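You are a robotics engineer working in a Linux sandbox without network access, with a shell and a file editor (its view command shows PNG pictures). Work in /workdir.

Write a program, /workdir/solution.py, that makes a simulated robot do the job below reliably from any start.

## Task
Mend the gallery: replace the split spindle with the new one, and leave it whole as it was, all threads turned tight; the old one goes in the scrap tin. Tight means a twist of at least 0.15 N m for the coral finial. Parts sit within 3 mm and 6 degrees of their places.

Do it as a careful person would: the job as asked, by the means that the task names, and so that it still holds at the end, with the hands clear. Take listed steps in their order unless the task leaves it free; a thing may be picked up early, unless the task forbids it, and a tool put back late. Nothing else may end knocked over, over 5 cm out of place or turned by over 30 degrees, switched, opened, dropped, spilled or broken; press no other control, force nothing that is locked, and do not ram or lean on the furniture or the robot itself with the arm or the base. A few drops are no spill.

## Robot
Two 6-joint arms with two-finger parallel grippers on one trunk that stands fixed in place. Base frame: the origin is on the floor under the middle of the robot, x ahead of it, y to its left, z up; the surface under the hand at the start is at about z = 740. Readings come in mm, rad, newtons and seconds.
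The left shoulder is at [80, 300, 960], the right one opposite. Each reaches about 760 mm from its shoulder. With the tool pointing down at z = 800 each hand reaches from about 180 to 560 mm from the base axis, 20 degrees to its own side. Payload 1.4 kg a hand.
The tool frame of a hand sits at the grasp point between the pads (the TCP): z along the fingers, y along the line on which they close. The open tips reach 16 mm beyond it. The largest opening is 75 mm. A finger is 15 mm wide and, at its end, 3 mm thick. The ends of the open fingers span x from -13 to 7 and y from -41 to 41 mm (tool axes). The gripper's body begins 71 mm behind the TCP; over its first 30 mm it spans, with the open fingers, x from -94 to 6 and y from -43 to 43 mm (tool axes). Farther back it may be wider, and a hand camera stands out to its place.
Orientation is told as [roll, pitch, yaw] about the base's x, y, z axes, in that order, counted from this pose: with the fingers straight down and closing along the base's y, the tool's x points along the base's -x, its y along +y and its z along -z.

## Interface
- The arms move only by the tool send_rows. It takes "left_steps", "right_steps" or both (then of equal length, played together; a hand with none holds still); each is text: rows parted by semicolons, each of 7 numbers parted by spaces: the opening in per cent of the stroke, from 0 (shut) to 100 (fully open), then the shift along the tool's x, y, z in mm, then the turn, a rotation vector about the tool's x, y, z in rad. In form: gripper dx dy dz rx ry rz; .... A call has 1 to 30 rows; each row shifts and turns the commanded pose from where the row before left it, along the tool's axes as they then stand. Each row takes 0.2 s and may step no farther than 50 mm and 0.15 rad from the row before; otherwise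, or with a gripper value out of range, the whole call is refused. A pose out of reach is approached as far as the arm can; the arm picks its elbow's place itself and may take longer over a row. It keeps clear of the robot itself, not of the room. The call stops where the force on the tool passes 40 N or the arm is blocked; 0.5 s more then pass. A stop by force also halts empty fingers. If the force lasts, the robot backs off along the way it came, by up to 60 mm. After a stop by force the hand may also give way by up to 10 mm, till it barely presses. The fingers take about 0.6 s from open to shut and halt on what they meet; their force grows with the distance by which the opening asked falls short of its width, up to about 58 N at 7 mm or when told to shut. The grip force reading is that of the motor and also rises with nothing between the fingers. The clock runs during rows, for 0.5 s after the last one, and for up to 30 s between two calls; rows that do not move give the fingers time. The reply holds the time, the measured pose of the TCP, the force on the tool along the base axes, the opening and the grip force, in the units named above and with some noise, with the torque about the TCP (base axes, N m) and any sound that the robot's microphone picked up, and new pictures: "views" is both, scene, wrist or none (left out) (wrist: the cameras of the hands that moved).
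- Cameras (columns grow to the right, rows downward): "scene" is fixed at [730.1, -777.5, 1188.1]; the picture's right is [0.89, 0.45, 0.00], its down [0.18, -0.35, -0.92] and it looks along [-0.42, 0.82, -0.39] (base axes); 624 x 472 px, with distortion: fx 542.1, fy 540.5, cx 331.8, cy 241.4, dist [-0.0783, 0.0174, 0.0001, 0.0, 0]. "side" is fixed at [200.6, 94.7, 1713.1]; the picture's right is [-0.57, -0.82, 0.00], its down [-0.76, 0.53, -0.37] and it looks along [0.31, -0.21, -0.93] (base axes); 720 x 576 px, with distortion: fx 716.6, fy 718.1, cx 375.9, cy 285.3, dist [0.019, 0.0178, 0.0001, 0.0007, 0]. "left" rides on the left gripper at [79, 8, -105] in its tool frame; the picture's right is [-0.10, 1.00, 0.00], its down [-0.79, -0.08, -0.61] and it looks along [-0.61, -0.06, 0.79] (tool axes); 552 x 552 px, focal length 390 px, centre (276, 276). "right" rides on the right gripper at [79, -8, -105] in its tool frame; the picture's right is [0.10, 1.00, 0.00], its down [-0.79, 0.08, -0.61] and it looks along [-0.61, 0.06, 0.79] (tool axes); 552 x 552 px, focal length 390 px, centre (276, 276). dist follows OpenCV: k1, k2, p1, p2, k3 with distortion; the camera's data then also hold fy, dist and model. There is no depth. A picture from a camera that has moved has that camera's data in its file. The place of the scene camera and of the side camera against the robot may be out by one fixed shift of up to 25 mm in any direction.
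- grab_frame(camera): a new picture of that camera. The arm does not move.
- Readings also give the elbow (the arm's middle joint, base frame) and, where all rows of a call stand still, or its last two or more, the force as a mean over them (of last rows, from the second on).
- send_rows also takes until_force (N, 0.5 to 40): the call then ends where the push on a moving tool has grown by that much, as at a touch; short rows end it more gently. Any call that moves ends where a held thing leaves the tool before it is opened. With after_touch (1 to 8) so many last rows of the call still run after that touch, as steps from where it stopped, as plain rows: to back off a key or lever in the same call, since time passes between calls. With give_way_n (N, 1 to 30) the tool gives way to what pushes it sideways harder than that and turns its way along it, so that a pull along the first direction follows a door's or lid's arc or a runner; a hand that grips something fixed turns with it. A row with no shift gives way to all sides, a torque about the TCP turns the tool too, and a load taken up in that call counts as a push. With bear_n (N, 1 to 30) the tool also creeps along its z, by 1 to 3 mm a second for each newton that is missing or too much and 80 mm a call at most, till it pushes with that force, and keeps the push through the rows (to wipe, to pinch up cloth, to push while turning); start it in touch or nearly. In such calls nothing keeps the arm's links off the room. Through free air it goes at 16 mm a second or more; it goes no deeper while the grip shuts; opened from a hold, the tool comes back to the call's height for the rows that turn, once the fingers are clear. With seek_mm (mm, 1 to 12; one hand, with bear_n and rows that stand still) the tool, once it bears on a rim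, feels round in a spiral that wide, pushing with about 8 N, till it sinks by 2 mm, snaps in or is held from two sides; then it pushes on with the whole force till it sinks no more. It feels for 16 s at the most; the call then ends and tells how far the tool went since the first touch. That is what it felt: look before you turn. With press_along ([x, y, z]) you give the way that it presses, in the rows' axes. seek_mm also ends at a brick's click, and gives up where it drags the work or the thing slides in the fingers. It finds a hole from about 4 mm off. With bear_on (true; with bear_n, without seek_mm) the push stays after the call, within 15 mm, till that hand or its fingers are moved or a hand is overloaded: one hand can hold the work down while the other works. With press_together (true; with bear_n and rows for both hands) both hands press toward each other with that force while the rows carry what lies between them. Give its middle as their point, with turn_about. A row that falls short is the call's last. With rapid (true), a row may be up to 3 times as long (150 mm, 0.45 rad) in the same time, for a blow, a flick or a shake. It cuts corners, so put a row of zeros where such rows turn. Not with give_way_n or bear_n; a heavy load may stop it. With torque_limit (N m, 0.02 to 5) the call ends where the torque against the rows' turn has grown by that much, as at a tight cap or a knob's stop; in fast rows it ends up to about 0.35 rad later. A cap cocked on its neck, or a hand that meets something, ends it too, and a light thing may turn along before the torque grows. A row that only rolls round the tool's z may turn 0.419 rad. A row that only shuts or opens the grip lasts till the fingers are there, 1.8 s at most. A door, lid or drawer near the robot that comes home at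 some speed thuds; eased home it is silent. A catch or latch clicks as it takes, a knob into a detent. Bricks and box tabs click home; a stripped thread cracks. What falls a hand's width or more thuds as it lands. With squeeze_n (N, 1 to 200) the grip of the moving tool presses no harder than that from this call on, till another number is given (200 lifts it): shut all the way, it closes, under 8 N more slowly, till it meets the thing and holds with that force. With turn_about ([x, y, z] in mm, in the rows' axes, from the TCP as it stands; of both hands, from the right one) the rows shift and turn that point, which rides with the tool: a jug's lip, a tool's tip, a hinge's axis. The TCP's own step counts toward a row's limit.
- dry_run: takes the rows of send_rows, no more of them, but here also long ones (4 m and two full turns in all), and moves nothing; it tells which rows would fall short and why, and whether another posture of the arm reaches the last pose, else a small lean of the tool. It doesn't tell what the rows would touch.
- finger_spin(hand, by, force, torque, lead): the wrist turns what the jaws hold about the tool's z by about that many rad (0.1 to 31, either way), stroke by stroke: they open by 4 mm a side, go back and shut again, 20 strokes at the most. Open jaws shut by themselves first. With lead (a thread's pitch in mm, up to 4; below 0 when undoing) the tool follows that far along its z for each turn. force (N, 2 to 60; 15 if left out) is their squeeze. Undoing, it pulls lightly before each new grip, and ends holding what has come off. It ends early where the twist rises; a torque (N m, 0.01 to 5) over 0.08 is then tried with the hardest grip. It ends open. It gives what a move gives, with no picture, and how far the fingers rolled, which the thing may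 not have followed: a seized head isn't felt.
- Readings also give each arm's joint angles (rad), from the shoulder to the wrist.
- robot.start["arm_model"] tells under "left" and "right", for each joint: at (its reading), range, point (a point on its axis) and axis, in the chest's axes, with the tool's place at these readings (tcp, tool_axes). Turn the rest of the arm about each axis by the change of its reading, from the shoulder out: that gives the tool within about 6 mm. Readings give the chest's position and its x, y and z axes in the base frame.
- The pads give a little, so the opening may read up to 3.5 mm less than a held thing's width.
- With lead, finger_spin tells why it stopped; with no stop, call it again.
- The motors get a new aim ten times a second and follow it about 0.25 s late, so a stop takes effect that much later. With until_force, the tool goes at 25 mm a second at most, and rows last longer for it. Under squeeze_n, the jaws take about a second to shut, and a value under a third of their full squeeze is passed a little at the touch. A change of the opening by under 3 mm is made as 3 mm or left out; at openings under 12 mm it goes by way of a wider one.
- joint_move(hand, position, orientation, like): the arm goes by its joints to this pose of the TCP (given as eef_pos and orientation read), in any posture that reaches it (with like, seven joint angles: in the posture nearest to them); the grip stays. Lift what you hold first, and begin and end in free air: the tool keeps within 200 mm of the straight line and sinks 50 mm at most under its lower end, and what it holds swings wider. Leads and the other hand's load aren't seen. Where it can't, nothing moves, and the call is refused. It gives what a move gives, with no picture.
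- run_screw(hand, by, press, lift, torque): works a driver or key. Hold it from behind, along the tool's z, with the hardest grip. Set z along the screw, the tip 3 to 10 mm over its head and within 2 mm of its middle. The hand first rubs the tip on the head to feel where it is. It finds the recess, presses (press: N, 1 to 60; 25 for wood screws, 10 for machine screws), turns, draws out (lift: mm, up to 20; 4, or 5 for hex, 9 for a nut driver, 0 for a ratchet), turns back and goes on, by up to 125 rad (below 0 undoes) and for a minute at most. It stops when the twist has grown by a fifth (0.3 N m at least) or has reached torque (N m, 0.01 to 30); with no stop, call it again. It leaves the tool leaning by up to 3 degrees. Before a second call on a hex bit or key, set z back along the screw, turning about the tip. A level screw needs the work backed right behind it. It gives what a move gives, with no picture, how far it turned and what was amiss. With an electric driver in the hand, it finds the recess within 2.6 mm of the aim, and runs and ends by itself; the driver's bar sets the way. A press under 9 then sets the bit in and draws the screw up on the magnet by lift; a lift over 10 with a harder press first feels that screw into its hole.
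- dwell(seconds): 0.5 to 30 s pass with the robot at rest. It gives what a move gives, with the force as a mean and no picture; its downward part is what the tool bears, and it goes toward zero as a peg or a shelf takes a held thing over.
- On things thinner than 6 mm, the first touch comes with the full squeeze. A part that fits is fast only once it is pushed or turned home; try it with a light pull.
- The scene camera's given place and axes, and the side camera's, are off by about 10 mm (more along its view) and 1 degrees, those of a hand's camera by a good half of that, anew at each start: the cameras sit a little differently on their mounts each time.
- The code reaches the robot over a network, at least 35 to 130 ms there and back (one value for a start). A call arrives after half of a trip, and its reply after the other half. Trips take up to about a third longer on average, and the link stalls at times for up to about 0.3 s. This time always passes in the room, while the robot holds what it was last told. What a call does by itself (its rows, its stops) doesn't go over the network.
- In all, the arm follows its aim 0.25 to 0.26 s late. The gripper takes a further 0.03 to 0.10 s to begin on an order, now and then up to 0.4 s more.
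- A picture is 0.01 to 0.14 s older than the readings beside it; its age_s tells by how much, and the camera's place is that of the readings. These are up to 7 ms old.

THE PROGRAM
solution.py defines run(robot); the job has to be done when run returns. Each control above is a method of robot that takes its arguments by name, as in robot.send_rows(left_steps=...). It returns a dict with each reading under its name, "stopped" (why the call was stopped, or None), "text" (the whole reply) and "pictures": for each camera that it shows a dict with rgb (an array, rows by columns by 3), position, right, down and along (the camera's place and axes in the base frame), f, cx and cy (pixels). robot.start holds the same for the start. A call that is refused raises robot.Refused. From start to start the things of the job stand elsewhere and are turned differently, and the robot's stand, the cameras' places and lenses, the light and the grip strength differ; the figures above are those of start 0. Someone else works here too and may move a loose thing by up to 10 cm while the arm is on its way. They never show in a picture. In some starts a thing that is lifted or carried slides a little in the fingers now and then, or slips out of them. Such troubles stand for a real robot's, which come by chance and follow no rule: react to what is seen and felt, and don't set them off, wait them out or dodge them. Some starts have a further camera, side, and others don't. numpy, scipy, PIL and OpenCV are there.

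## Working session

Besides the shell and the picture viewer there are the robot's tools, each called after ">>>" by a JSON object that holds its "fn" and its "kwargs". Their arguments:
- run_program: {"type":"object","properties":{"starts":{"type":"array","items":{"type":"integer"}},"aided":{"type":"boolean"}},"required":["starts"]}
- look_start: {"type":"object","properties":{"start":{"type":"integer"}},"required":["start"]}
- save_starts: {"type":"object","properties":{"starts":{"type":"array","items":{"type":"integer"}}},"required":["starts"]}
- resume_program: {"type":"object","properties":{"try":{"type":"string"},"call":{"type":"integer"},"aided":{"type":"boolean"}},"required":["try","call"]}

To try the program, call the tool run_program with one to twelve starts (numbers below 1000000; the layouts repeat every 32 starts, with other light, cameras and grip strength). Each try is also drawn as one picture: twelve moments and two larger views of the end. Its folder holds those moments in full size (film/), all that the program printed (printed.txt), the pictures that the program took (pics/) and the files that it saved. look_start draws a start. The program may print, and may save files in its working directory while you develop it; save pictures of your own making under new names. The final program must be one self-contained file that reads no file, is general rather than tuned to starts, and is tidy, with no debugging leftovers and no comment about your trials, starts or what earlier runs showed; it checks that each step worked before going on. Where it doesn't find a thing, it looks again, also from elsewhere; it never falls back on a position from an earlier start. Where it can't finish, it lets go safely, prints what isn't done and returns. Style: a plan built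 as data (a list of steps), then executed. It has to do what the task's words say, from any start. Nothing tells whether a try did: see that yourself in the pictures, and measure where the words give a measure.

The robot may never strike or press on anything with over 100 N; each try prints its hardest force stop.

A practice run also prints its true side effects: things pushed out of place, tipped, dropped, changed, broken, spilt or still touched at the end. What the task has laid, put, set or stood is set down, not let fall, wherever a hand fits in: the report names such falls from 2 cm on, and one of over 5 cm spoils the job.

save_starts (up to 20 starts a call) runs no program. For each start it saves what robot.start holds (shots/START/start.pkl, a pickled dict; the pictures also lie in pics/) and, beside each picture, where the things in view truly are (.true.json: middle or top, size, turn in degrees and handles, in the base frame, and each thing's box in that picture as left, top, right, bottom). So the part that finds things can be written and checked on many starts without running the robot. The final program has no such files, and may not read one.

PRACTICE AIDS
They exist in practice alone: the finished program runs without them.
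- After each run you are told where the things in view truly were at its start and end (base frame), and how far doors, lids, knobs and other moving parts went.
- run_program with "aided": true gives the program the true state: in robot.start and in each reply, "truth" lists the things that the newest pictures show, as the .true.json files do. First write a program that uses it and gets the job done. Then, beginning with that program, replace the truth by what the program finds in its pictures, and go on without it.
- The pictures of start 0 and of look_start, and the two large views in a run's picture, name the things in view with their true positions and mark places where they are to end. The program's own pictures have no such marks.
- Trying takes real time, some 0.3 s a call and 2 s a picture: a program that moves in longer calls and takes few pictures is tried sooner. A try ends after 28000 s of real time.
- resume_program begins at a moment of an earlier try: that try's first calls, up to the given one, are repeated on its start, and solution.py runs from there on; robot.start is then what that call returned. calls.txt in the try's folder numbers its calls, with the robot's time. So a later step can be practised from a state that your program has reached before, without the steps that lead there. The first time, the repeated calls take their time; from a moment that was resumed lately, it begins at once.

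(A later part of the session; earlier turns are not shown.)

```bash
cd /workdir && cat src/e_job.py; cat dev/wrap.py dev/full.py
```

```text
# ---------------------------------------------------------------- choosing poses

HEADINGS = np.arange(-15, 196, 15)
HOVER = 45


def hand_pose(point, heading, tilt):
    """The tool with its pads at a point and its fingers leaning forward along a heading."""
    return shift(*point) @ turn(z=heading) @ turn(y=-np.asarray(tilt)) @ DOWN @ inv(shift(*PAD))


def grasp(kind, tilt, along=0):
    """The tool's pose on a part, in the part's frame, heading along its x."""
    if kind.grip_height:
        return hand_pose((along, 0, kind.grip_height), 0, tilt)
    pose = hand_pose((0, 0, 0), 0, tilt)
    corner = carry(pose, (FINGER_EDGE, 0, FINGER[0][0]))
    return shift(*((-np.interp(tilt, (0, 30), (5.3, 3)), 0, 0.7) - corner)) @ pose


def hover(part, pose):
    """The pose over this one in which a part is clear of its stud, its socket or its neighbours."""
    over_home = norm((pose - part.home)[:2, 3]) < 10
    return shift(z=max(part.kind.entry + 12 - pose[2, 3], 25) if over_home else 25) @ pose


def merit(arm, poses, rise=0.0, part=None, opening=STROKE):
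    """How well an arm can take these poses and rise from them; -inf where it cannot."""
    joints, margin = arm.joints_for(np.array([poses, shift(z=rise) @ poses]))
    margin = margin.min(0)
    room = clearance(arm.obstacles(), poses, HAND_BALLS)
    fingers_free = clearance(arm.obstacles(but=part), poses, finger_balls(opening + 6)) > 0
    worth = 60 * np.minimum(margin, 0.4) + np.minimum(room, 15) - 3 * abs(joints[0, ..., 5])
    return np.where((margin > 0.07) & (room > 4) & fingers_free, worth, -np.inf)


def best_of(options, complaint):
    """The choice of the highest worth among (worth, choice) pairs."""
    worth, choice = max(options, key=lambda option: option[0], default=(-np.inf, None))
    if worth == -np.inf:
        raise Trouble(complaint)
    return choice


def best_heading(arm, part, pose, grasps):
    """For each grasp: its merit on the part in this pose, and the pose turned the best way for it."""
    poses = pose @ turn(z=HEADINGS if part.kind.round else [0])
    worth = merit(arm, poses @ np.array(grasps)[:, None], (hover(part, pose) - pose)[2, 3],
                  part, part.kind.width + 14)
    return worth.max(1), poses[worth.argmax(1)]


# ---------------------------------------------------------------- the job

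# Where the right hand waits and looks round from, in the robot's frame: point, heading, tilt.
LOOKOUTS = [((270, -370, 1050), 42, 32), ((310, -250, 1060), 15, 28), ((260, -130, 1060), 65, 30),
            ((300, -380, 1060), -15, 28)]
PITCH = 1.0


class Job:
    def __init__(self, robot):
        self.scene = Scene()
        self.parts = self.scene.parts
        self.arms = [Arm(robot, side, self.scene) for side in ('right', 'left')]
        self.busy = None
        for side, x in zip(('left', 'right'), POSTS):
            self.scene.add(f'{side} finial', FINIAL, shift(x, 0, 130))
            self.scene.add(f'{side} collar', COLLAR, shift(x, 0, 123))
        self.scene.add('cap', CAP, shift(z=114))
        self.scene.add('rail', RAIL, shift(z=POST_TOP))
        for x in SOCKETS:
            self.scene.add(f'spindle at {x}', SPINDLE, shift(x, 0, BASE_TOP - 10))

    @staticmethod
    def lookout(arm, index=0):
        (x, y, z), heading, tilt = LOOKOUTS[index]
        sign = 1 if arm.side == 'right' else -1
        return arm.chain.inverse(hand_pose((x, sign * y, z), sign * heading, tilt))[0]

    def use(self, arm):
        """Only one arm is over the work at a time."""
        if self.busy not in (None, arm):
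            self.busy.travel(joints=self.lookout(self.busy))
        self.busy = arm
        return arm

    def nearest_arm(self, point):
        return min(self.arms, key=lambda arm: norm((point - arm.shoulder)[:2]) - 60 * (arm is self.busy))

    # ------------------------------------------------------------ finding things

    def guess_gallery(self, views):
        """The gallery's pose in the robot's frame that best explains the colours in these views."""
        probes = [('teal', 1.0, [(x, y, 38) for x in range(-150, 151, 60) for y in (-88, -55, -20)]),
                  ('teal', -1.0, [(x, -125, 20) for x in range(-150, 151, 100)]
                   + [(x, y, 30) for x in (-195, 195) for y in (-80, -20)]),
                  ('oak', 0.6, [(x, 0, 120) for x in range(-120, 121, 40)]),
                  ('coral', 0.4, [(x, 0, 150) for x in POSTS])]
        best = (-np.inf, None)
        xs, ys = np.mgrid[250:680:10, -480:481:10].reshape(2, -1)
        for heading in range(-180, 1, 6):
            poses = shift(xs, ys, BOARD_HEIGHT) @ turn(z=heading)
            score = 0
            for eye, view in views:
                for paint, weight, points in probes:
                    seen = carry(eye @ poses, points)
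                    painted = sample(view.map(paint, 4), view.pixels(seen)) * view.shows(seen)
                    score = score + weight * painted.mean(1)
            if score.max() > best[0]:
                best = score.max(), poses[score.argmax()]
        return best[1]

    def find_gallery(self):
        for arm in self.arms:
            arm.glide(shift(z=90) @ arm.pose).follow(np.linspace(arm.aim, self.lookout(arm), 20)).pause().go()
        for arm in self.arms[::-1]:
            self.use(arm)
            for index in range(len(LOOKOUTS)):
                if index:
                    arm.follow(np.linspace(arm.aim, self.lookout(arm, index), 20)).pause().go()
                view = arm.picture()
                arm.base = inv(self.guess_gallery([(arm.mount @ inv(arm.chain.forward(arm.joints)), view)]))
                if arm.look(view, breadth=0.4):
                    break
            else:
                raise Trouble('the gallery is not to be seen')
            point = carry(arm.base, (350, -150 if arm.side == 'right' else 150, 1010))
            arm.travel(hand_pose(point, np.degrees(np.arctan2(40 - point[1], -point[0])), 15))
            if not arm.look():
                raise Trouble('the gallery is not where it first seemed to be')

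    def views_of(self, points, arm=None, but=None, count=3):
        """Look at these points from one place after the other, and yield the arm each time."""
        points = np.array(points, float)
        middle = points.mean(0)
        arm = self.use(arm or self.nearest_arm(middle))
        heading, tilt, away = np.array(np.meshgrid(HEADINGS, (0, 12, 24, 36), (190, 250, 320, 400))).reshape(3, -1)
        aims = carry(inv(arm.mount), np.outer(away, unit(np.array([0, -0.33, 1]))))
        poses = hand_pose(middle, heading, tilt) @ shift(*(PAD - aims).T)
        worth = merit(arm, poses) - away / 10
        worth[clearance(arm.obstacles(), poses, np.vstack([HAND_BALLS, finger_balls(STROKE)])) < 25] = -np.inf
        arm.opening = arm.opening if arm.part else STROKE
        hand = moved(arm.mount, finger_shapes(arm.opening) + [(PALM, SAME)])
        for index in np.flatnonzero(worth > -np.inf):
            eye = arm.mount @ inv(poses[index])
            seen = carry(eye, points)
            depth, _ = cast(moved(eye, self.scene.everything(but)) + hand, unit(seen))
            worth[index] += 150 * np.mean(arm.view.shows(seen * [1.1, 1.1, 1]) & (depth > norm(seen, axis=1) - 18))
        for _ in range(count):
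            index = best_of(zip(worth, range(len(worth))), 'there is no place to look from')
            worth -= 25 * (norm((poses - poses[index])[:, :3, 3], axis=1) < 100)
            arm.travel(poses[index])
            arm.look()
            yield arm

    def find_split_spindle(self):
        """The split spindle is the one that is much browner than the rest."""
        bellies = np.array([[(x, 0, z) for z in range(55, 80, 4)] for x in SOCKETS])
        for arm in self.views_of(bellies.mean(1)):
            hue = np.median(sample(arm.view.hue, arm.view.pixels(carry(arm.eye, bellies))), 1)
            *_, second, first = np.argsort(hue[:, 0])
            log('hue', hue[:, 0])
            if hue[first, 0] - hue[second, 0] > 0.1:
                old = self.parts.pop(f'spindle at {SOCKETS[first]}')
                self.scene.add('split spindle', SPLIT_SPINDLE, old.home)
                return
        raise Trouble('no spindle looks split')

    def find_new_spindle(self):
        new = Part('new spindle', SPINDLE, self.parts['split spindle'].home)
        for arm in self.views_of([(x, y, z) for x, y in RACK_HOLES for z in (20, 80)]):
            fit = max((arm.sight(new, shift(x, y, 4), spread((3, 3, 0.7), 1)) for x, y in RACK_HOLES),
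                      key=lambda fit: fit.share)
            if fit.share > 0.6:
                new.pose, self.parts[new.name] = fit.pose, new
                return
        raise Trouble('the new spindle is not to be seen')

    def find_tin(self):
        tin = Part('tin', TIN, shift(-300, 20))
        for arm in self.views_of(carry(tin.pose, [(x, y, 25) for x in (-65, 65) for y in (-55, 55)])):
            fit = arm.sight(tin, tin.pose, spread((15, 15, 0.7), (0.3, 0.3, 6)))
            if fit.share > 0.55:
                tin.pose, self.parts[tin.name] = fit.pose, tin
                return
        raise Trouble('the scrap tin is not to be seen')

    def confirm(self, arm, part, doubt=4.0):
        """Check in the newest picture that a part rests where it is thought to, and note its pose."""
        fit = arm.sight(part, part.pose, spread((doubt if part.kind.round else 1.0, doubt, 0.4), (0.3, 0.3, 1.5)))
        log('  confirm', part.name, untwist(fit.pose) * [1, 1, 1, 57, 57, 57])
        if fit.share > 0.5 and not part.seated:
            part.pose = fit.pose
        return fit.share > 0.5

    # ------------------------------------------------------------ taking and putting

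    def choose_grasp(self, part, goal):
        """The arm, the part's pose turned the way it is taken, and the grasp, for a move to the goal."""
        tilt, along, side = np.array(np.meshgrid(range(0, 51, 5), 0, 0) if part.kind.round else
                                     np.meshgrid(range(0, 31, 5), range(-60, 61, 20), (0, 180))).reshape(3, -1)
        grasps = turn(z=side) @ np.array([grasp(part.kind, *each) for each in zip(tilt, along)])
        options = []
        for arm in self.arms:
            taking, poses = best_heading(arm, part, part.pose, grasps)
            worth = taking + best_heading(arm, part, goal, grasps)[0] + 4 * (arm is self.busy)
            worth -= 0.8 * abs(tilt - (10 if part.kind.round else 0)) + 0.2 * abs(along)
            options += [(worth[i], (arm, poses[i], grasps[i])) for i in range(len(grasps))]
        return best_of(options, f'no hand can move the {part.name}')

    def take(self, part, arm, pose, grip):
        """Grip a part and lift it clear."""
        self.use(arm)
        turned = inv(part.pose) @ pose
        arm.opening = part.kind.width + 14
        arm.travel(shift(z=min(HOVER, part.kind.solid.high[2] - part.kind.grip_height + 22)) @ pose @ grip)
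        arm.look()
        if not self.confirm(arm, part):
            raise Trouble(f'the {part.name} is not where it was')
        arm.settle(shift(z=4) @ part.pose @ turned @ grip, 2)
        arm.look()
        self.confirm(arm, part, 1.0)
        arm.settle(part.pose @ turned @ grip, 1.0 if part.kind.grip_height else 0.6)
        arm.grip(part.kind.width - 5).go()
        arm.take_up(part, part.pose @ turned)
        arm.glide(hover(part, part.pose) @ turned @ grip, pace=5).pause().go()
        self.check_load(arm)

    def check_load(self, arm):
        """Where the held part is, by a new picture."""
        arm.look()
        if abs(arm.read('opening') - arm.part.kind.width + 1.2) > 2.2 or not arm.look_at_load():
            raise Trouble(f'the {arm.part.name} is not in the fingers')
        log('  load', arm.part.name, untwist(arm.load) * [1, 1, 1, 57, 57, 57], 'lean', lean(arm.load).round(1))
        return arm.load

    def bring(self, arm, pose):
        """Carry the held part over a pose, and tell that pose turned the way in which it is put."""
        worth, poses = best_heading(arm, arm.part, pose, [inv(arm.hold)])
        pose = best_of(zip(worth, poses), f'the hand cannot put the {arm.part.name} there')
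        arm.travel(hover(arm.part, pose) @ inv(arm.hold))
        self.check_load(arm)
        return pose

    def let_go(self, arm, pose):
        """Open the fingers round a part that rests in this pose, rise, and see that it stays."""
        part, here = arm.part, arm.pose
        arm.glide(here).pause().grip(part.kind.width + 12)
        arm.put_down(pose)
        arm.glide(shift(z=part.kind.solid.high[2] - part.kind.grip_height + 22) @ here, pace=10).pause().go()
        arm.look()
        if not self.confirm(arm, part, 2.0):
            raise Trouble(f'the {part.name} has not stayed where it was put')

    def set_down(self, arm, pose):
        pose = self.bring(arm, pose)
        arm.glide(shift(z=6) @ pose @ inv(arm.hold), pace=8)
        arm.glide(shift(z=-2.5) @ pose @ inv(arm.hold), pace=2.5).pause().go()
        self.let_go(arm, shift(*(arm.load - pose)[:2, 3]) @ pose)

    def press_in(self, arm, pose, height):
        """Press the held part down to a height, feeling round if it catches; tell whether it got there."""
        ends = [(x, 0, 0) for x in arm.part.kind.holes or [0]]
        pose = shift(z=height - pose[2, 3]) @ pose
        for size in (0, 2.5, 4.5, 7):
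            aim = shift(z=-2.5) @ pose @ inv(arm.hold)
            arm.glide(aim, pace=2.5)
            if size:
                angles = np.linspace(0, 6 * np.pi, 25)
                radii = size * np.minimum(1, 1.6 * np.sin(angles / 6))
                for x, y in zip(radii * np.cos(angles), 0.6 * radii * np.sin(angles)):
                    arm.glide(shift(*pose[:2, :2] @ (x, y)) @ aim)
            arm.pause().go()
            lack = carry(self.check_load(arm), ends)[:, 2].max() - height
            log('  press', size, 'lack', lack)
            if lack < 1.5:
                return True
        return False

    def enter(self, arm, depth):
        """Bring the held part to its home and start it on its stud or in its socket."""
        part = arm.part
        pose = self.bring(arm, part.home)
        above = shift(z=part.kind.entry + 3 - pose[2, 3]) @ pose
        for _ in range(3):
            for _ in range(3):
                arm.settle(above @ inv(arm.hold), 0.7)
                if norm((self.check_load(arm) - above)[:2, 3]) < 0.7:
                    break
            if self.press_in(arm, pose, part.kind.entry - depth):
                return pose
            arm.glide(shift(z=4) @ above @ inv(arm.hold), pace=5).go()
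        raise Trouble(f'the {part.name} will not go in')

    # ------------------------------------------------------------ the steps for plain parts

    def take_off(self, name, place):
        part, goal = self.parts[name], shift(*place)
        self.take(part, *self.choose_grasp(part, goal))
        self.set_down(self.busy, goal)

    def put_on(self, name):
        part = self.parts[name]
        if not part.kind.round:
            for arm in self.views_of(carry(part.pose, [(-160, 0, 10), (160, 0, 10)]), but=part):
                fit = arm.sight(part, part.pose, spread((4, 4, 0.4), (0.3, 0.3, 2)))
                log('  bar', untwist(fit.pose) * [1, 1, 1, 57, 57, 57])
                if fit.share > 0.5:
                    part.pose = fit.pose
                    break
        self.take(part, *self.choose_grasp(part, part.home))
        arm = self.busy
        pose = self.enter(arm, 4.5)
        if not self.press_in(arm, pose, pose[2, 3]):
            raise Trouble(f'the {name} will not go down')
        self.let_go(arm, part.home)

    def scrap(self, name):
        """Lay a spindle in the tin: it is leant over, stood on the floor and lowered about its foot."""
        part, tin = self.parts[name], self.parts['tin']
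        floor, length = carry(tin.pose, (0, 0, TIN_FLOOR)), part.kind.grip_height
        heading, tilt = np.array(np.meshgrid(HEADINGS, range(-20, 51, 5))).reshape(2, -1)
        laid, tilts, options = hand_pose(floor + (0, 0, 15), heading, tilt), np.arange(0, 51, 5), []
        for arm in self.arms:
            grasps = [grasp(part.kind, each) for each in tilts]
            taking, poses = best_heading(arm, part, part.pose, grasps)
            leaning = abs(tilt - tilts[:, None])
            worth = taking[:, None] + merit(arm, laid, 60, tin, 30) + np.minimum(leaning, 50)
            worth[(leaning < 30) | (leaning > 60)] = -np.inf
            i, k = np.unravel_index(worth.argmax(), worth.shape)
            options.append((worth[i, k], (arm, poses[i], grasps[i], laid[k])))
        arm, pose, grip, end = best_of(options, f'no hand can bring the {name} to the tin')
        self.take(part, arm, pose, grip)
        axis = (end @ arm.hold)[:3, 2]
        last = np.arccos(12 / length)
        arc = [shift(*unit(axis[:2]) * length * (np.sin(angle) - np.sin(last)),
                     length * (np.cos(angle) - np.cos(last))) @ end
               for angle in np.linspace(np.arccos(axis[2]), last, 8)]
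        arm.travel(shift(z=38) @ arc[0])
        self.check_load(arm)
        arm.glide(shift(z=8) @ arc[0], pace=10).glide(arc[0], pace=3).go()
        arm.grip(0).glide(*arc, pace=3).go(squeeze_n=9)
        arm.picture()
        arm.grip(part.kind.width + 14).glide(shift(z=60) @ end, pace=15).pause().go(squeeze_n=200)
        bearing = np.degrees(np.arctan2(axis[1], axis[0]))
        arm.put_down(shift(*floor) @ shift(z=8) @ turn(z=bearing) @ turn(y=90) @ shift(z=-length))
        arm.look()

    # ------------------------------------------------------------ the steps for the finials

    def choose_strokes(self, finial, place):
        """The arm, the grasp and the range of headings that turn a finial farthest in one stroke."""
        tilts, options = np.arange(0, 51, 5), []
        grasps = np.array([grasp(FINIAL, tilt) for tilt in tilts])
        for arm in self.arms:
            away = finial.home[:3, 3] - arm.shoulder
            headings = np.degrees(np.arctan2(away[1], away[0])) + np.arange(-96, 97, 6)
            worth = merit(arm, finial.home @ turn(z=headings) @ grasps[:, None], 22, finial, 40)
            for tilt, grip, row, elsewhere in zip(tilts, grasps, worth, best_heading(arm, finial, place, grasps)[0]):
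                for first, after in np.flatnonzero(np.diff(np.r_[0, row > 15, 0])).reshape(-1, 2):
                    low, high = headings[first], headings[after - 1]
                    options.append((high - low - 1.5 * abs(tilt - 10) + row[first:after].mean() + elsewhere,
                                    (arm, grip, low, high)))
        return best_of(options, f'no hand can turn the {finial.name}')

    @staticmethod
    def swing(arm, pose, grip, first, last, swing=0.4):
        """Turn the hand about a finial's axis from one heading to another."""
        return arm.glide(*pose @ turn(z=np.linspace(first, last, 16)) @ grip, swing=swing)

    @staticmethod
    def comes_up(arm):
        """Pull lightly on what the fingers hold, and tell whether it rises."""
        here = arm.pose
        arm.glide(shift(z=7) @ here, pace=4).pause().go()
        log('  rise', (arm.pose - here)[2, 3])
        if (arm.pose - here)[2, 3] > 3.2:
            return True
        arm.glide(here)
        return False

    def unscrew(self, name, place):
        finial, goal = self.parts[name], shift(*place)
        arm, grip, low, high = self.choose_strokes(finial, goal)
        self.use(arm).opening = FINIAL.width + 14
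        heading = (low + high) / 2
        arm.travel(shift(z=35) @ finial.pose @ turn(z=heading) @ grip)
        arm.look()
        arm.glide(finial.pose @ turn(z=heading) @ grip, pace=12)
        for stop in (high, (low + high) / 2, low):
            self.swing(arm, finial.pose, grip, heading, stop).shiver().go(rapid=True)
            arm.trim(0.5)
            arm.look()
            heading = stop
        for turned in np.arange(1, 9 * 360 / (high - low)) * (high - low) / 360:
            arm.grip(FINIAL.width - 5)
            self.swing(arm, finial.pose, grip, low, high).pause().go(rapid=True)
            finial.pose = shift(z=PITCH * turned) @ finial.home
            if turned > 3 and self.comes_up(arm):
                break
            if turned > 4.5:
                self.swing(arm, finial.pose, grip, high, high - 30).pause()
            self.swing(arm.grip(FINIAL.width + 14), finial.pose, grip, high - 30, low).pause(2)
        else:
            arm.go(rapid=True)
            raise Trouble(f'the {name} does not come off')
        arm.take_up(finial, arm.pose @ inv(grip))
        arm.glide(hover(finial, finial.home) @ turn(z=high) @ grip, pace=6).pause().go()
        self.check_load(arm)
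        self.set_down(arm, goal)

    def screw_on(self, name):
        finial = self.parts[name]
        arm, grip, low, high = self.choose_strokes(finial, finial.pose)
        self.take(finial, arm, best_heading(arm, finial, finial.pose, [grip])[1][0], grip)
        pose = self.enter(arm, 4.0)
        heading = (np.degrees(np.arctan2(pose[1, 0], pose[0, 0])) - low + 90) % 360 + low - 90
        pose = shift(z=5.5) @ finial.home
        self.swing(arm, pose, inv(arm.hold), heading, high, 0.25).pause()
        self.swing(arm, shift(z=-4) @ pose, inv(arm.hold), high, low, 0.25).pause().go(rapid=True)
        self.check_load(arm)
        if self.comes_up(arm):
            raise Trouble(f'the thread of the {name} does not take')
        arm.put_down(pose)
        for turned in np.arange(1, 9 * 360 / (high - low)) * (high - low) / 360:
            finial.pose = shift(z=max(0, 5.5 - PITCH * turned)) @ finial.home
            self.swing(arm.grip(FINIAL.width + 14), finial.pose, grip, low, high).pause(2)
            self.swing(arm.grip(FINIAL.width - 3), finial.pose, grip, high, low).pause(2).go(rapid=True)
            if arm.read('ft_torque')[2] > 0.15:
                break
        arm.picture()
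        arm.take_up(finial, arm.pose @ inv(grip))
        self.let_go(arm, finial.home)

    def clear_away(self):
        self.use(None)


PLAN = [
    ('find_gallery',),
    ('find_split_spindle',),
    ('find_new_spindle',),
    ('unscrew', 'right finial', (135, -75, BASE_TOP)),
    ('take_off', 'right collar', (85, -75, BASE_TOP)),
    ('unscrew', 'left finial', (-135, -75, BASE_TOP)),
    ('take_off', 'left collar', (-85, -75, BASE_TOP)),
    ('take_off', 'cap', (0, -150, 8)),
    ('take_off', 'rail', (0, -150, 17)),
    ('find_tin',),
    ('scrap', 'split spindle'),
    ('put_on', 'new spindle'),
    ('put_on', 'rail'),
    ('put_on', 'cap'),
    ('put_on', 'left collar'),
    ('screw_on', 'left finial'),
    ('put_on', 'right collar'),
    ('screw_on', 'right finial'),
    ('clear_away',),
]


def run(robot):
    job = Job(robot)
    for action, *details in PLAN:
        getattr(job, action)(*details)
"""dev harness: logs, overlays, checkpoints"""
import sys,os,pickle,time,glob,types,traceback
import numpy as np,cv2
np.set_printoptions(precision=2,suppress=True,linewidth=220)
def load():
    m=types.ModuleType('mend');sys.modules['mend']=m
    for f in sorted(glob.glob('/workdir/src/*.py')): exec(compile(open(f).read(),f,'exec'),m.__dict__)
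    return m
m=load()
LOG=None;S=types.SimpleNamespace(calls=0,pic=0,t=0,truth=None,real=time.time())
def log(*a):
    if LOG: print(f'[{S.calls} {S.t:.0f}s {time.time()-S.real:.0f}r]',*a,file=LOG,flush=True)
m.log=log
def six(M): return m.untwist(M)*[1,1,1,57.3,57.3,57.3]
LAST={}
def changes(tr):
    if not hasattr(S,'G'):
        import json,re
        n=int(re.search(r'start(\d+)',os.getcwd()).group(1))%32
        c=[t for f in glob.glob(f'/workdir/shots/{n}/pics/*.true.json') for t in json.load(open(f))['things'] if t['name']=='oak capping strip'][0]
        S.G=m.inv(m.shift(*c['centre'][:2],752)@m.turn(z=c['yaw']));S.yaw=c['yaw']
    for t in tr:
        if 'centre' not in t or 'tilt' not in t or not any(k in t['name'] for k in('spindle','rail','strip','collar','finial','dresser','tin','board')): continue
        v=np.r_[m.carry(S.G,t['centre']),t['tilt']];L=LAST.setdefault(t['name'],[])
        if not any(abs(v-w).max()<.5 for w in L[:5 if t['name']=='spindle' else 0]+L[-2:]):
            L.append(v)
            if S.t>30: log('  TRUE',t['name'],v[:3].round(0),'tilt',t['tilt'],'yaw',t.get('yaw',0)-S.yaw)
class Robot:
    def __init__(s,r): s.r=r;s.start=r.start;s.Refused=r.Refused
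    def __getattr__(s,n):
        if n.startswith('__'): raise AttributeError(n)
        def f(**k):
            r=getattr(s.r,n)(**k);S.calls+=1;S.t=r.get('time',S.t)
            if 'truth' in r and r.get('pictures'): S.truth=r['truth'];changes(r['truth'])
            ex=[l for l in r['text'].split('\n') if not l.startswith(('left_','right_','time','chest','taken','left joints','right joints'))and l.strip()]
            if r['stopped'] or ex: log('   !!',n,r['stopped'],ex)
            return r
        return f
def patch():
    V=m.View;init,fit=V.__init__,V.fit
    def i(s,p):
        init(s,p);S.pic+=1;s.id=S.pic;s.k=0;cv2.imwrite(f'v{s.id:03d}.png',s.rgb[:,:,::-1])
    def f(s,shapes,frame,cov,others,pitch=3,breadth=1.):
        r=fit(s,shapes,frame,cov,others,pitch,breadth)
        P=s.outline(shapes,r.pose,others,pitch)[0]
        with open('fits.pkl','ab') as o: pickle.dump((s.id,s.k,s.pixels(m.carry(r.pose,P)).astype(np.float32)),o)
        s.k+=1
        log(f'  fit v{s.id}',shapes[0][0].paint,len(shapes),f'share {r.share:.2f} n {r.count}','off',None if r.offset is None else r.offset*[1,1,1,57.3,57.3,57.3])
        return r
    V.__init__,V.fit=i,f
    send=m.Arm.go
    def sd(s,**k):
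        j=s.rows;r=send(s,**k);who='<'.join(x.name for x in traceback.extract_stack()[-2:-4:-1])
        A=s.pose_at(s.aim)
        log(s.side[0],who,len(j),'pad',m.carry(s.pose,m.PAD),'err',(s.pose-A)[:3,3],'F',s.read('contact_force'),s.read('ft_torque'),'op',s.read('opening'),s.read('gripper_force'),k or '')
        return r
    m.Arm.go=sd
def checkpoint(job,i):
    keep=[(a.robot,getattr(a,'view',None),a.reply) for a in job.arms]
    for a in job.arms: a.robot=None;a.view=None;a.reply={k:v for k,v in a.reply.items() if k!='pictures'}
    pickle.dump((i,job),open(f'ck{S.calls}.pkl','wb'))
    for a,k in zip(job.arms,keep): a.robot,a.view,a.reply=k
def begin(robot,resume=None):
    global LOG
    LOG=open('log.txt','w');patch();robot=Robot(robot)
    if resume:
        i,job=pickle.load(open(resume,'rb'));S.calls=int(resume.split('ck')[-1][:-4])
        for a in job.arms: a.robot=robot;a.rows=[]
    else: i,job=0,m.Job(robot)
    return i,job
def steps(job,i=0,stop=None):
    for k in range(i,len(m.PLAN) if stop is None else stop):
        a,*d=m.PLAN[k];checkpoint(job,k);log('=====',k,a,d,f'real {time.time()-S.real:.0f}');getattr(job,a)(*d)
    checkpoint(job,stop)
    log('===== end',f'real {time.time()-S.real:.0f} cpu {time.process_time():.0f}')
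def truth(*names):
    for t in S.truth or []:
        if any(n in t['name'] for n in names): log('  TRUE',t['name'],t.get('centre'),t.get('yaw'),t.get('tilt'),t.get('foot_top_z'))
def guard(main):
    def run(robot):
        try: main(robot)
        except Exception as e: log(traceback.format_exc());print('EXC',repr(e))
    return run
import sys
sys.path.insert(0,'/workdir/dev')
from wrap import *
@guard
def run(robot):
    i,job=begin(robot)
    steps(job,i)
```

```bash
cd /workdir && ls runs | tail -8; wc -l runs/010_start*/log.txt; ls runs/010_start96 | grep -v '^v' | head -40; cut -c1-200 runs/010_start96/log.txt | head -130
```

```text
008_start3
009_start3
010_start100
010_start103
010_start104
010_start96
010_start97
010_start99
   113 runs/010_start100/log.txt
   340 runs/010_start103/log.txt
   586 runs/010_start104/log.txt
   499 runs/010_start96/log.txt
   136 runs/010_start97/log.txt
   144 runs/010_start99/log.txt
  1818 total
calls.txt
ck0.pkl
ck11.pkl
ck110.pkl
ck126.pkl
ck13.pkl
ck140.pkl
ck154.pkl
ck157.pkl
ck174.pkl
ck221.pkl
ck48.pkl
ck64.pkl
ck9.pkl
film
film.png
fits.pkl
log.txt
pics
printed.txt
solution.py
[0 0s 0r]   fit v1 hand 4 share 0.84 n 538 off [-5.57  0.79  7.89 -0.69 -0.36  0.01]
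[0 0s 0r]   fit v1 hand 4 share 0.84 n 544 off [ 0.01 -0.05 -0.   -0.02 -0.    0.  ]
[0 0s 1r]   fit v2 hand 4 share 0.83 n 550 off [-0.52  1.11 -1.27 -0.46  0.21  0.66]
[0 0s 1r]   fit v2 hand 4 share 0.81 n 586 off [-0.03 -0.03 -0.04 -0.02  0.02  0.  ]
[0 0s 1r] ===== 0 find_gallery [] real 1
[1 4s 4r] r find_gallery<steps 12 pad [ 269.39 -370.2  1049.64] err [-0.61 -0.2  -0.36] F [1.4 0.1 0.5] [-0.02  0.    0.  ] op 75.0 0.0 
[2 6s 6r] l find_gallery<steps 12 pad [ 269.7   370.23 1050.23] err [-0.31  0.2   0.24] F [0.6 1.  2.1] [ 0.02 -0.01  0.01] op 75.0 0.0 
[3 6s 9r]   fit v3 teal 27 share 0.83 n 460 off [-4.36 13.41  4.58  1.22 -0.08  0.98]
[4 10s 12r] l travel<find_gallery 8 pad [-318.55 -150.16  257.95] err [ 1.44 -0.17 -0.06] F [1.1 0.2 0.4] [-0.01  0.04  0.  ] op 75.0 0.0 
[5 10s 14r]   fit v4 teal 27 share 0.88 n 706 off [3.45 4.41 0.68 1.08 0.37 0.12]
[6 12s 16r] l travel<use 8 pad [-534.99 -244.23  300.1 ] err [-0.21 -1.02  0.03] F [0.4 0.4 0.7] [ 0.02  0.   -0.02] op 75.0 0.2 
[7 12s 19r]   fit v5 teal 27 share 0.88 n 989 off [-10.29   1.04   7.2    0.24   1.06  -0.18]
[8 16s 21r] r travel<find_gallery 10 pad [ -20.98 -150.92  257.35] err [-0.97 -0.92 -0.65] F [ 1.  -0.2 -0.1] [ 0.04  0.03 -0.02] op 75.0 0.1 
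[9 16s 23r]   fit v6 teal 27 share 0.86 n 1068 off [ 2.37  1.36 -0.95 -1.47  0.63  0.34]
[9 16s 23r] ===== 1 find_split_spindle [] real 23
[10 18s 25r] r travel<views_of 5 pad [ 19.28 -40.7  179.64] err [ 1.82 -0.24 -0.36] F [ 0.9 -0.2  0.5] [-0.04  0.   -0.02] op 75.0 0.0 
[11 18s 26r]   fit v7 teal 27 share 0.92 n 923 off [-0.22 -0.58  0.6  -0.16 -0.13  0.1 ]
[11 18s 26r] hue [0.08 0.33 0.08 0.07 0.05]
[11 18s 26r] ===== 2 find_new_spindle [] real 26
[12 22s 29r] r travel<views_of 10 pad [286.39  14.11 118.37] err [ 1.52 -1.53  0.36] F [ 2.  -0.7  0.3] [ 0.    0.02 -0.06] op 75.0 0.0 
[13 22s 30r]   fit v8 teal 27 share 0.95 n 430 off [-0.49 -0.83 -0.7   0.43 -0.04 -0.02]
[13 22s 30r]   fit v8 cream 1 share 0.12 n 240 off [-1.3   2.68  0.01 -0.67  0.63 -0.  ]
[13 22s 30r]   fit v8 cream 1 share 0.87 n 228 off [ 0.04  0.15  0.02  0.38 -0.03 -0.  ]
[13 22s 31r]   fit v8 cream 1 share 0.14 n 240 off [ 1.63  2.5   0.15 -1.25 -0.54 -0.  ]
[13 22s 31r]   fit v8 cream 1 share 0.09 n 230 off [ 2.88  2.23  0.08  0.03 -0.28  0.  ]
[13 22s 31r]   fit v8 cream 1 share 0.20 n 226 off [-3.14 -0.65  0.01  0.22 -0.57  0.  ]
[13 22s 31r]   fit v8 cream 1 share 0.13 n 228 off [ 0.43  3.36  0.13 -0.19  0.17  0.  ]
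[13 22s 31r]   fit v8 cream 1 share 0.13 n 230 off [ 1.28  3.24  0.22 -0.47 -0.83 -0.  ]
[13 22s 31r] ===== 3 unscrew ['right finial', (135, -75, 40)] real 31
[14 25s 34r] r travel<unscrew 7 pad [139.47   0.08 185.07] err [-0.54  0.1  -1.42] F [0.6 0.2 0. ] [-0.02 -0.05  0.02] op 39.0 0.0 
[15 25s 36r]   fit v9 teal 27 share 0.91 n 723 off [-0.35  1.29  0.44 -0.06 -0.06 -0.11]
[16 29s 40r] r unscrew<steps 18 pad [139.55  -0.24 150.54] err [-0.44 -0.22 -0.96] F [0.4 0.6 0.1] [-0.02 -0.02  0.01] op 39.0 0.0 {'rapid': True}
[17 29s 41r]   fit v10 teal 27 share 0.90 n 695 off [-1.15  1.09  0.81  0.05 -0.28 -0.15]
[18 33s 44r] r unscrew<steps 15 pad [139.28  -0.06 150.28] err [-0.73 -0.07 -1.23] F [-1.   0.3 -0.6] [ 0.01  0.   -0.01] op 39.0 0.1 {'rapid': True}
[19 33s 46r]   fit v11 teal 27 share 0.92 n 815 off [-0.45  0.44  0.66  0.01 -0.09 -0.01]
[20 37s 49r] r unscrew<steps 15 pad [140.3    0.66 152.04] err [0.28 0.65 0.53] F [-0.1  0.1 -0.2] [-0.02 -0.02 -0.03] op 39.0 0.0 {'rapid': True}
[21 37s 51r]   fit v12 teal 27 share 0.94 n 668 off [-0.58 -0.34  0.52  0.04 -0.2  -0.08]
[22 40s 59r] r unscrew<steps 10 pad [140.69  -0.28 152.26] err [ 0.7  -0.27  0.74] F [-4.6  0.7 -0.4] [-0.02 -0.32 -0.02] op 23.8 28.9 {'rapid': True}
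[23 46s 73r] r unscrew<steps 21 pad [138.68   0.25 154.87] err [-1.29  0.22  2.84] F [ 2.2 -1.1  1.5] [ 0.01  0.18 -0.02] op 23.8 28.2 {'rapid': True}
[24 51s 85r] r unscrew<steps 21 pad [138.88  -0.04 154.77] err [-1.09 -0.09  2.23] F [0.2 0.2 0.2] [ 0.03  0.22 -0.05] op 23.8 28.2 {'rapid': True}
[25 56s 98r] r unscrew<steps 21 pad [138.97   0.27 154.67] err [-0.99  0.21  1.63] F [ 0.1 -0.2 -0.2] [ 0.02  0.16 -0.04] op 23.8 29.0 {'rapid': True}
[26 62s 110r] r unscrew<steps 21 pad [139.14   0.46 155.39] err [-0.79  0.42  1.84] F [-0.6  0.8  0.7] [ 0.04  0.16 -0.03] op 23.8 28.7 {'rapid': True}
[27 67s 122r] r unscrew<steps 21 pad [138.67   0.67 155.37] err [-1.29  0.61  1.33] F [-2.7  0.3 -0.5] [ 0.01  0.03 -0.07] op 23.8 28.9 {'rapid': True}
[28 72s 132r] r unscrew<steps 21 pad [139.03   0.79 157.1 ] err [-0.89  0.71  2.53] F [ 0.5 -0.6  0.1] [ 0.03  0.23 -0.04] op 23.8 28.6 {'rapid': True}
[29 74s 135r] r comes_up<unscrew 4 pad [139.22   0.05 157.92] err [ 0.2  -0.69 -6.19] F [-2.2  1.3 -5.2] [-0.01 -0.14 -0.02] op 23.8 27.9 
[29 74s 135r]   rise 0.8113685586879456
[30 79s 146r] r unscrew<steps 22 pad [138.46   0.88 156.58] err [-1.49  0.81  1.53] F [-2.6  0.4 -0.3] [-0.01 -0.01 -0.04] op 23.8 28.7 {'rapid': True}
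[31 80s 150r] r comes_up<unscrew 4 pad [139.15   0.26 157.39] err [ 0.7  -0.6  -6.19] F [-3.3  0.4 -3.7] [ 0.03 -0.17  0.03] op 23.8 28.4 
[31 80s 150r]   rise 0.8058556610184553
[32 86s 161r] r unscrew<steps 22 pad [139.36   0.58 157.68] err [-0.59  0.5   2.13] F [ 0.2  0.7 -1.1] [ 0.02  0.24 -0.05] op 23.8 28.1 {'rapid': True}
[33 87s 165r] r comes_up<unscrew 4 pad [139.44   0.26 158.19] err [ 0.1  -0.29 -6.49] F [-0.5  0.8 -4.3] [-0.03 -0.09 -0.01] op 23.8 28.5 
[33 87s 165r]   rise 0.5081160978885748
[34 92s 177r] r unscrew<steps 22 pad [139.14   0.79 157.79] err [-0.79  0.71  1.73] F [1.6 0.3 0.5] [ 0.02  0.24 -0.02] op 23.8 28.5 {'rapid': True}
[35 94s 182r] r comes_up<unscrew 4 pad [139.13   0.77 158.5 ] err [ 0.    0.   -6.29] F [ 0.5  0.5 -2.3] [-0.03 -0.05  0.04] op 23.8 29.1 
[35 94s 182r]   rise 0.7080195245723075
[36 100s 194r] r unscrew<steps 24 pad [139.14   0.68 157.79] err [-0.79  0.61  1.23] F [-0.2  0.6 -0.7] [ 0.01  0.16 -0.03] op 23.8 28.1 {'rapid': True}
[37 101s 199r] r comes_up<unscrew 4 pad [139.53   0.47 158.4 ] err [ 0.4  -0.2  -6.39] F [-1.   0.2 -2.2] [-0.04 -0.1   0.02] op 23.8 28.2 
[37 101s 199r]   rise 0.6056022315883922
[38 107s 211r] r unscrew<steps 24 pad [140.66   0.71 158.66] err [0.7  0.6  1.62] F [-1.7  0.7 -0.6] [ 0.03  0.27 -0.01] op 23.8 28.1 {'rapid': True}
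[39 108s 215r] r comes_up<unscrew 4 pad [140.47   0.7  159.76] err [-0.19  0.02 -5.91] F [ 0.  -0.4 -2.5] [-0.04 -0.02  0.03] op 23.8 28.8 
[39 108s 215r]   rise 1.1010343744688669
[40 114s 225r] r unscrew<steps 24 pad [139.49   0.6  159.44] err [-0.49  0.5   1.91] F [ 1.4 -0.3  0.2] [ 0.   -0.01 -0.03] op 23.8 28.5 {'rapid': True}
[41 116s 228r] r comes_up<unscrew 4 pad [139.57  -1.64 163.76] err [ 0.1 -2.2 -2.7] F [ 0.  -1.2  0.1] [-0.01 -0.04 -0.01] op 23.8 28.1 
[41 116s 228r]   rise 4.30422250634777
[42 117s 229r] r unscrew<steps 3 pad [139.7   -1.81 178.05] err [-0.28 -1.84  1.53] F [ 0.1  0.5 -1. ] [0.03 0.03 0.  ] op 23.8 28.4 
[43 117s 230r]   TRUE spindle [45.  1. 70.] tilt 0 yaw 1.0
[43 117s 230r]   TRUE spindle [90.  1. 70.] tilt 0 yaw 1.0
[43 117s 230r]   TRUE gallery rail [  0.   1. 107.] tilt 0 yaw 0.0
[43 117s 230r]   TRUE oak capping strip [  0.   1. 118.] tilt 0 yaw 0.0
[43 117s 230r]   TRUE brass collar [140.   1. 126.] tilt 0 yaw 1.0
[43 117s 230r]   TRUE coral finial [141.  -2. 172.] tilt 1 yaw 89.0
[43 117s 230r]   TRUE dresser gallery [  0. -34.  70.] tilt 0 yaw 0.0
[43 117s 231r]   fit v13 teal 26 share 0.83 n 575 off [-0.63 -1.57  0.26 -0.23 -0.11 -0.38]
[43 117s 231r]   fit v13 coral 1 share 0.84 n 215 off [ 1.15 -0.03  0.38  0.35 -0.18 -0.16]
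[43 117s 231r]   load right finial [141.5   -2.9  155.39   0.31  -1.11 177.6 ] lean 0.7
[44 121s 235r] r travel<bring 15 pad [133.2  -75.43  88.02] err [-1.72 -1.33  0.69] F [ 0.8 -0.3 -0.8] [ 0.01 -0.01  0.  ] op 23.8 28.1 
[45 121s 236r]   TRUE brass collar [-140.    0.  126.] tilt 0 yaw 0.0
[45 121s 236r]   TRUE coral finial [-140.    0.  147.] tilt 0 yaw 0.0
[45 121s 236r]   TRUE coral finial [134. -76.  83.] tilt 1 yaw 1.0
[45 121s 237r]   fit v14 teal 26 share 0.88 n 653 off [-1.64  0.79  0.95 -0.13  0.25 -0.22]
[45 121s 237r]   fit v14 coral 1 share 0.89 n 207 off [-0.5  -0.07  0.75  0.41  0.39 -0.22]
[45 121s 237r]   load right finial [133.7  -76.63  65.66  -0.16   0.06  89.91] lean 0.2
[46 124s 240r] r set_down<unscrew 8 pad [133.79 -76.5   62.04] err [-1.1  -1.6   1.75] F [-1.1 -0.2  2.4] [-0.03  0.    0.04] op 23.8 28.6 
[47 126s 243r] r let_go<set_down 8 pad [132.92 -78.23  96.61] err [-0.84 -1.72  0.08] F [ 1.   0.3 -0.5] [0.01 0.02 0.02] op 36.9 0.1 
[48 126s 244r]   TRUE coral finial [132. -79.  57.] tilt 0 yaw 1.0
[48 126s 244r]   fit v15 teal 26 share 0.89 n 836 off [-0.68 -0.97 -0.22  0.01  0.22  0.09]
[48 126s 244r]   fit v15 coral 1 share 0.97 n 233 off [-3.05  1.68 -0.2   0.   -0.28  0.  ]
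[48 126s 244r]   confirm right finial [132.03 -79.77  39.8    0.23  -0.22  89.54]
[48 126s 244r] ===== 4 take_off ['right collar', (85, -75, 40)] real 244
[49 128s 246r] r travel<take 5 pad [138.15  -3.67 165.38] err [-1.84 -2.28  0.43] F [-2.  -0.3 -2.1] [0.03 0.   0.02] op 36.9 0.0 
[50 128s 247r]   TRUE coral finial [-140.    0.  147.] tilt 0 yaw 0.0
[50 128s 248r]   fit v16 teal 26 share 0.86 n 663 off [-1.37  1.84  0.84  0.02  0.32 -0.12]
[50 128s 248r]   fit v16 brass 1 share 0.86 n 126 off [ 0.01 -0.72  0.02  0.04  0.05 -0.  ]
[50 128s 248r]   confirm right collar [140.01  -0.72 123.02   0.04   0.05  -0.  ]
[51 132s 250r] r settle<take 13 pad [138.91  -3.61 140.1 ] err [-1.07 -2.2   0.17] F [-0.3 -0.2  0. ] [ 0.   -0.01  0.  ] op 36.9 0.1 
[52 135s 252r] r settle<take 11 pad [139.81  -1.19 140.42] err [-0.17  0.21  0.47] F [-0.3 -0.8  0.2] [-0.03  0.    0.02] op 36.9 0.1 
[53 135s 254r]   fit v17 teal 26 share 0.84 n 761 off [-0.54 -1.52  0.47  0.19  0.19  0.26]
[53 135s 254r]   fit v17 brass 1 share 0.72 n 132 off [-0.09 -0.58  0.01  0.06  0.07  0.  ]
[53 135s 254r]   confirm right collar [139.91  -0.58 123.01   0.06   0.07   0.  ]
[54 138s 256r] r settle<take 12 pad [139.86  -1.09 137.45] err [-0.15  0.32  1.52] F [ 0.1 -0.7  0.2] [-0.03 -0.02  0.  ] op 36.9 0.1 
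[55 141s 264r] r settle<take 11 pad [140.44  -0.28 136.77] err [0.45 1.1  0.81] F [0.  0.4 0.1] [ 0.    0.03 -0.01] op 36.7 0.1 
[56 144s 271r] r settle<take 11 pad [139.95  -1.09 136.67] err [-0.05  0.29  0.71] F [-0.6  0.6  1.3] [ 0.05  0.03 -0.01] op 36.7 0.0 
[57 145s 275r] r take<take_off 1 pad [139.26  -1.2  136.56] err [-0.74  0.2   0.62] F [0.4 0.6 0.4] [ 0.02 -0.01  0.03] op 22.6 34.0 
[58 147s 278r] r take<take_off 7 pad [139.67  -2.32 160.73] err [-0.34 -0.87 -4.17] F [-0.5 -0.3 -0.9] [ 0.   -0.03 -0.01] op 22.6 34.2 
[59 147s 280r]   TRUE brass collar [140.   0. 150.] tilt 1 yaw 7.0
[59 147s 280r]   fit v18 teal 25 share 0.87 n 623 off [-1.32  0.7   0.26  0.02  0.33 -0.19]
[59 147s 280r]   fit v18 brass 1 share 0.84 n 132 off [-0.7   0.43  0.67 -0.83  0.11  0.31]
[59 147s 280r]   load right collar [140.32  -0.69 146.52   0.15   1.23  89.54] lean 1.1
[60 149s 284r] r travel<bring 7 pad [ 84.48 -78.79  77.9 ] err [-0.78 -1.6  -0.85] F [-1.5  0.  -0.1] [ 0.   -0.01  0.01] op 22.6 34.3 
[61 149s 285r]   TRUE brass collar [ 86. -75.  68.] tilt 1 yaw 22.0
[61 149s 285r]   fit v19 teal 25 share 0.93 n 727 off [ 0.25  1.2  -0.04 -0.25 -0.01 -0.38]
[61 149s 285r]   fit v19 brass 1 share 0.94 n 132 off [-0.49  0.16  0.77  0.39  0.15 -0.31]
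[61 149s 285r]   load right collar [ 84.95 -74.72  63.99  -1.05  -0.   104.26] lean 0.9
[62 152s 289r] r set_down<take_off 8 pad [ 85.71 -77.49  53.32] err [0.11 0.39 1.6 ] F [ 0.1 -0.5  0.8] [0.02 0.04 0.  ] op 22.6 34.1 
[63 154s 292r] r let_go<set_down 7 pad [ 86.34 -78.47  80.34] err [ 0.64 -0.95 -1.95] F [-0.4 -0.1  0.5] [-0.03 -0.02 -0.03] op 35.7 0.0 
[64 154s 293r]   TRUE brass collar [-140.    0.  126.] tilt 0 yaw 0.0
[64 154s 293r]   TRUE brass collar [ 85. -75.  43.] tilt 0 yaw 23.0
[64 154s 294r]   fit v20 teal 25 share 0.94 n 801 off [ 0.1  -1.51 -0.17 -0.01 -0.06  0.14]
[64 154s 294r]   fit v20 brass 1 share 0.96 n 135 off [-1.03  1.31 -0.19 -0.01 -0.04  0.  ]
[64 154s 294r]   confirm right collar [ 84.08 -75.88  39.81   0.03  -0.04 104.46]
[64 154s 294r] ===== 5 unscrew ['left finial', (-135, -75, 40)] real 294
[65 157s 296r] r travel<unscrew 9 pad [-140.07   -1.75  183.  ] err [-0.09 -1.7  -3.46] F [-1.1 -0.9 -0.2] [-0.01 -0.02  0.05] op 38.8 0.0 
[66 157s 298r]   fit v21 teal 25 share 0.88 n 479 off [-1.61  1.02 -1.54 -0.2  -0.45  0.03]
[67 162s 301r] r unscrew<steps 17 pad [-140.59    0.61  152.38] err [-0.61  0.62  0.89] F [-1.6 -0.3 -1.1] [-0.01  0.03  0.  ] op 38.8 0.1 {'rapid': True}
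[68 162s 302r]   fit v22 teal 25 share 0.90 n 561 off [-1.49 -0.74 -0.81  0.08 -0.47 -0.27]
[69 165s 305r] r unscrew<steps 14 pad [-139.59   -0.99  148.89] err [ 0.4  -0.95 -2.57] F [ 0.7  0.4 -0.5] [-0.02  0.    0.04] op 38.8 0.0 {'rapid': True}
[70 165s 306r]   fit v23 teal 25 share 0.89 n 616 off [-1.2  -0.44 -0.82 -0.04 -0.39  0.05]
[71 169s 308r] r unscrew<steps 14 pad [-140.01   -0.61  150.51] err [-0.02 -0.59 -0.99] F [ 0.4 -0.2 -0.2] [-0.01  0.04  0.  ] op 38.8 0.0 {'rapid': True}
[72 169s 310r]   fit v24 teal 25 share 0.88 n 779 off [-0.77  1.09 -1.12 -0.12 -0.09  0.01]
[73 172s 316r] r unscrew<steps 8 pad [-139.14    0.58  150.26] err [ 0.88  0.52 -1.25] F [-0.7 -0.5  0.1] [-0.07  0.24 -0.03] op 23.8 28.8 {'rapid': True}
```

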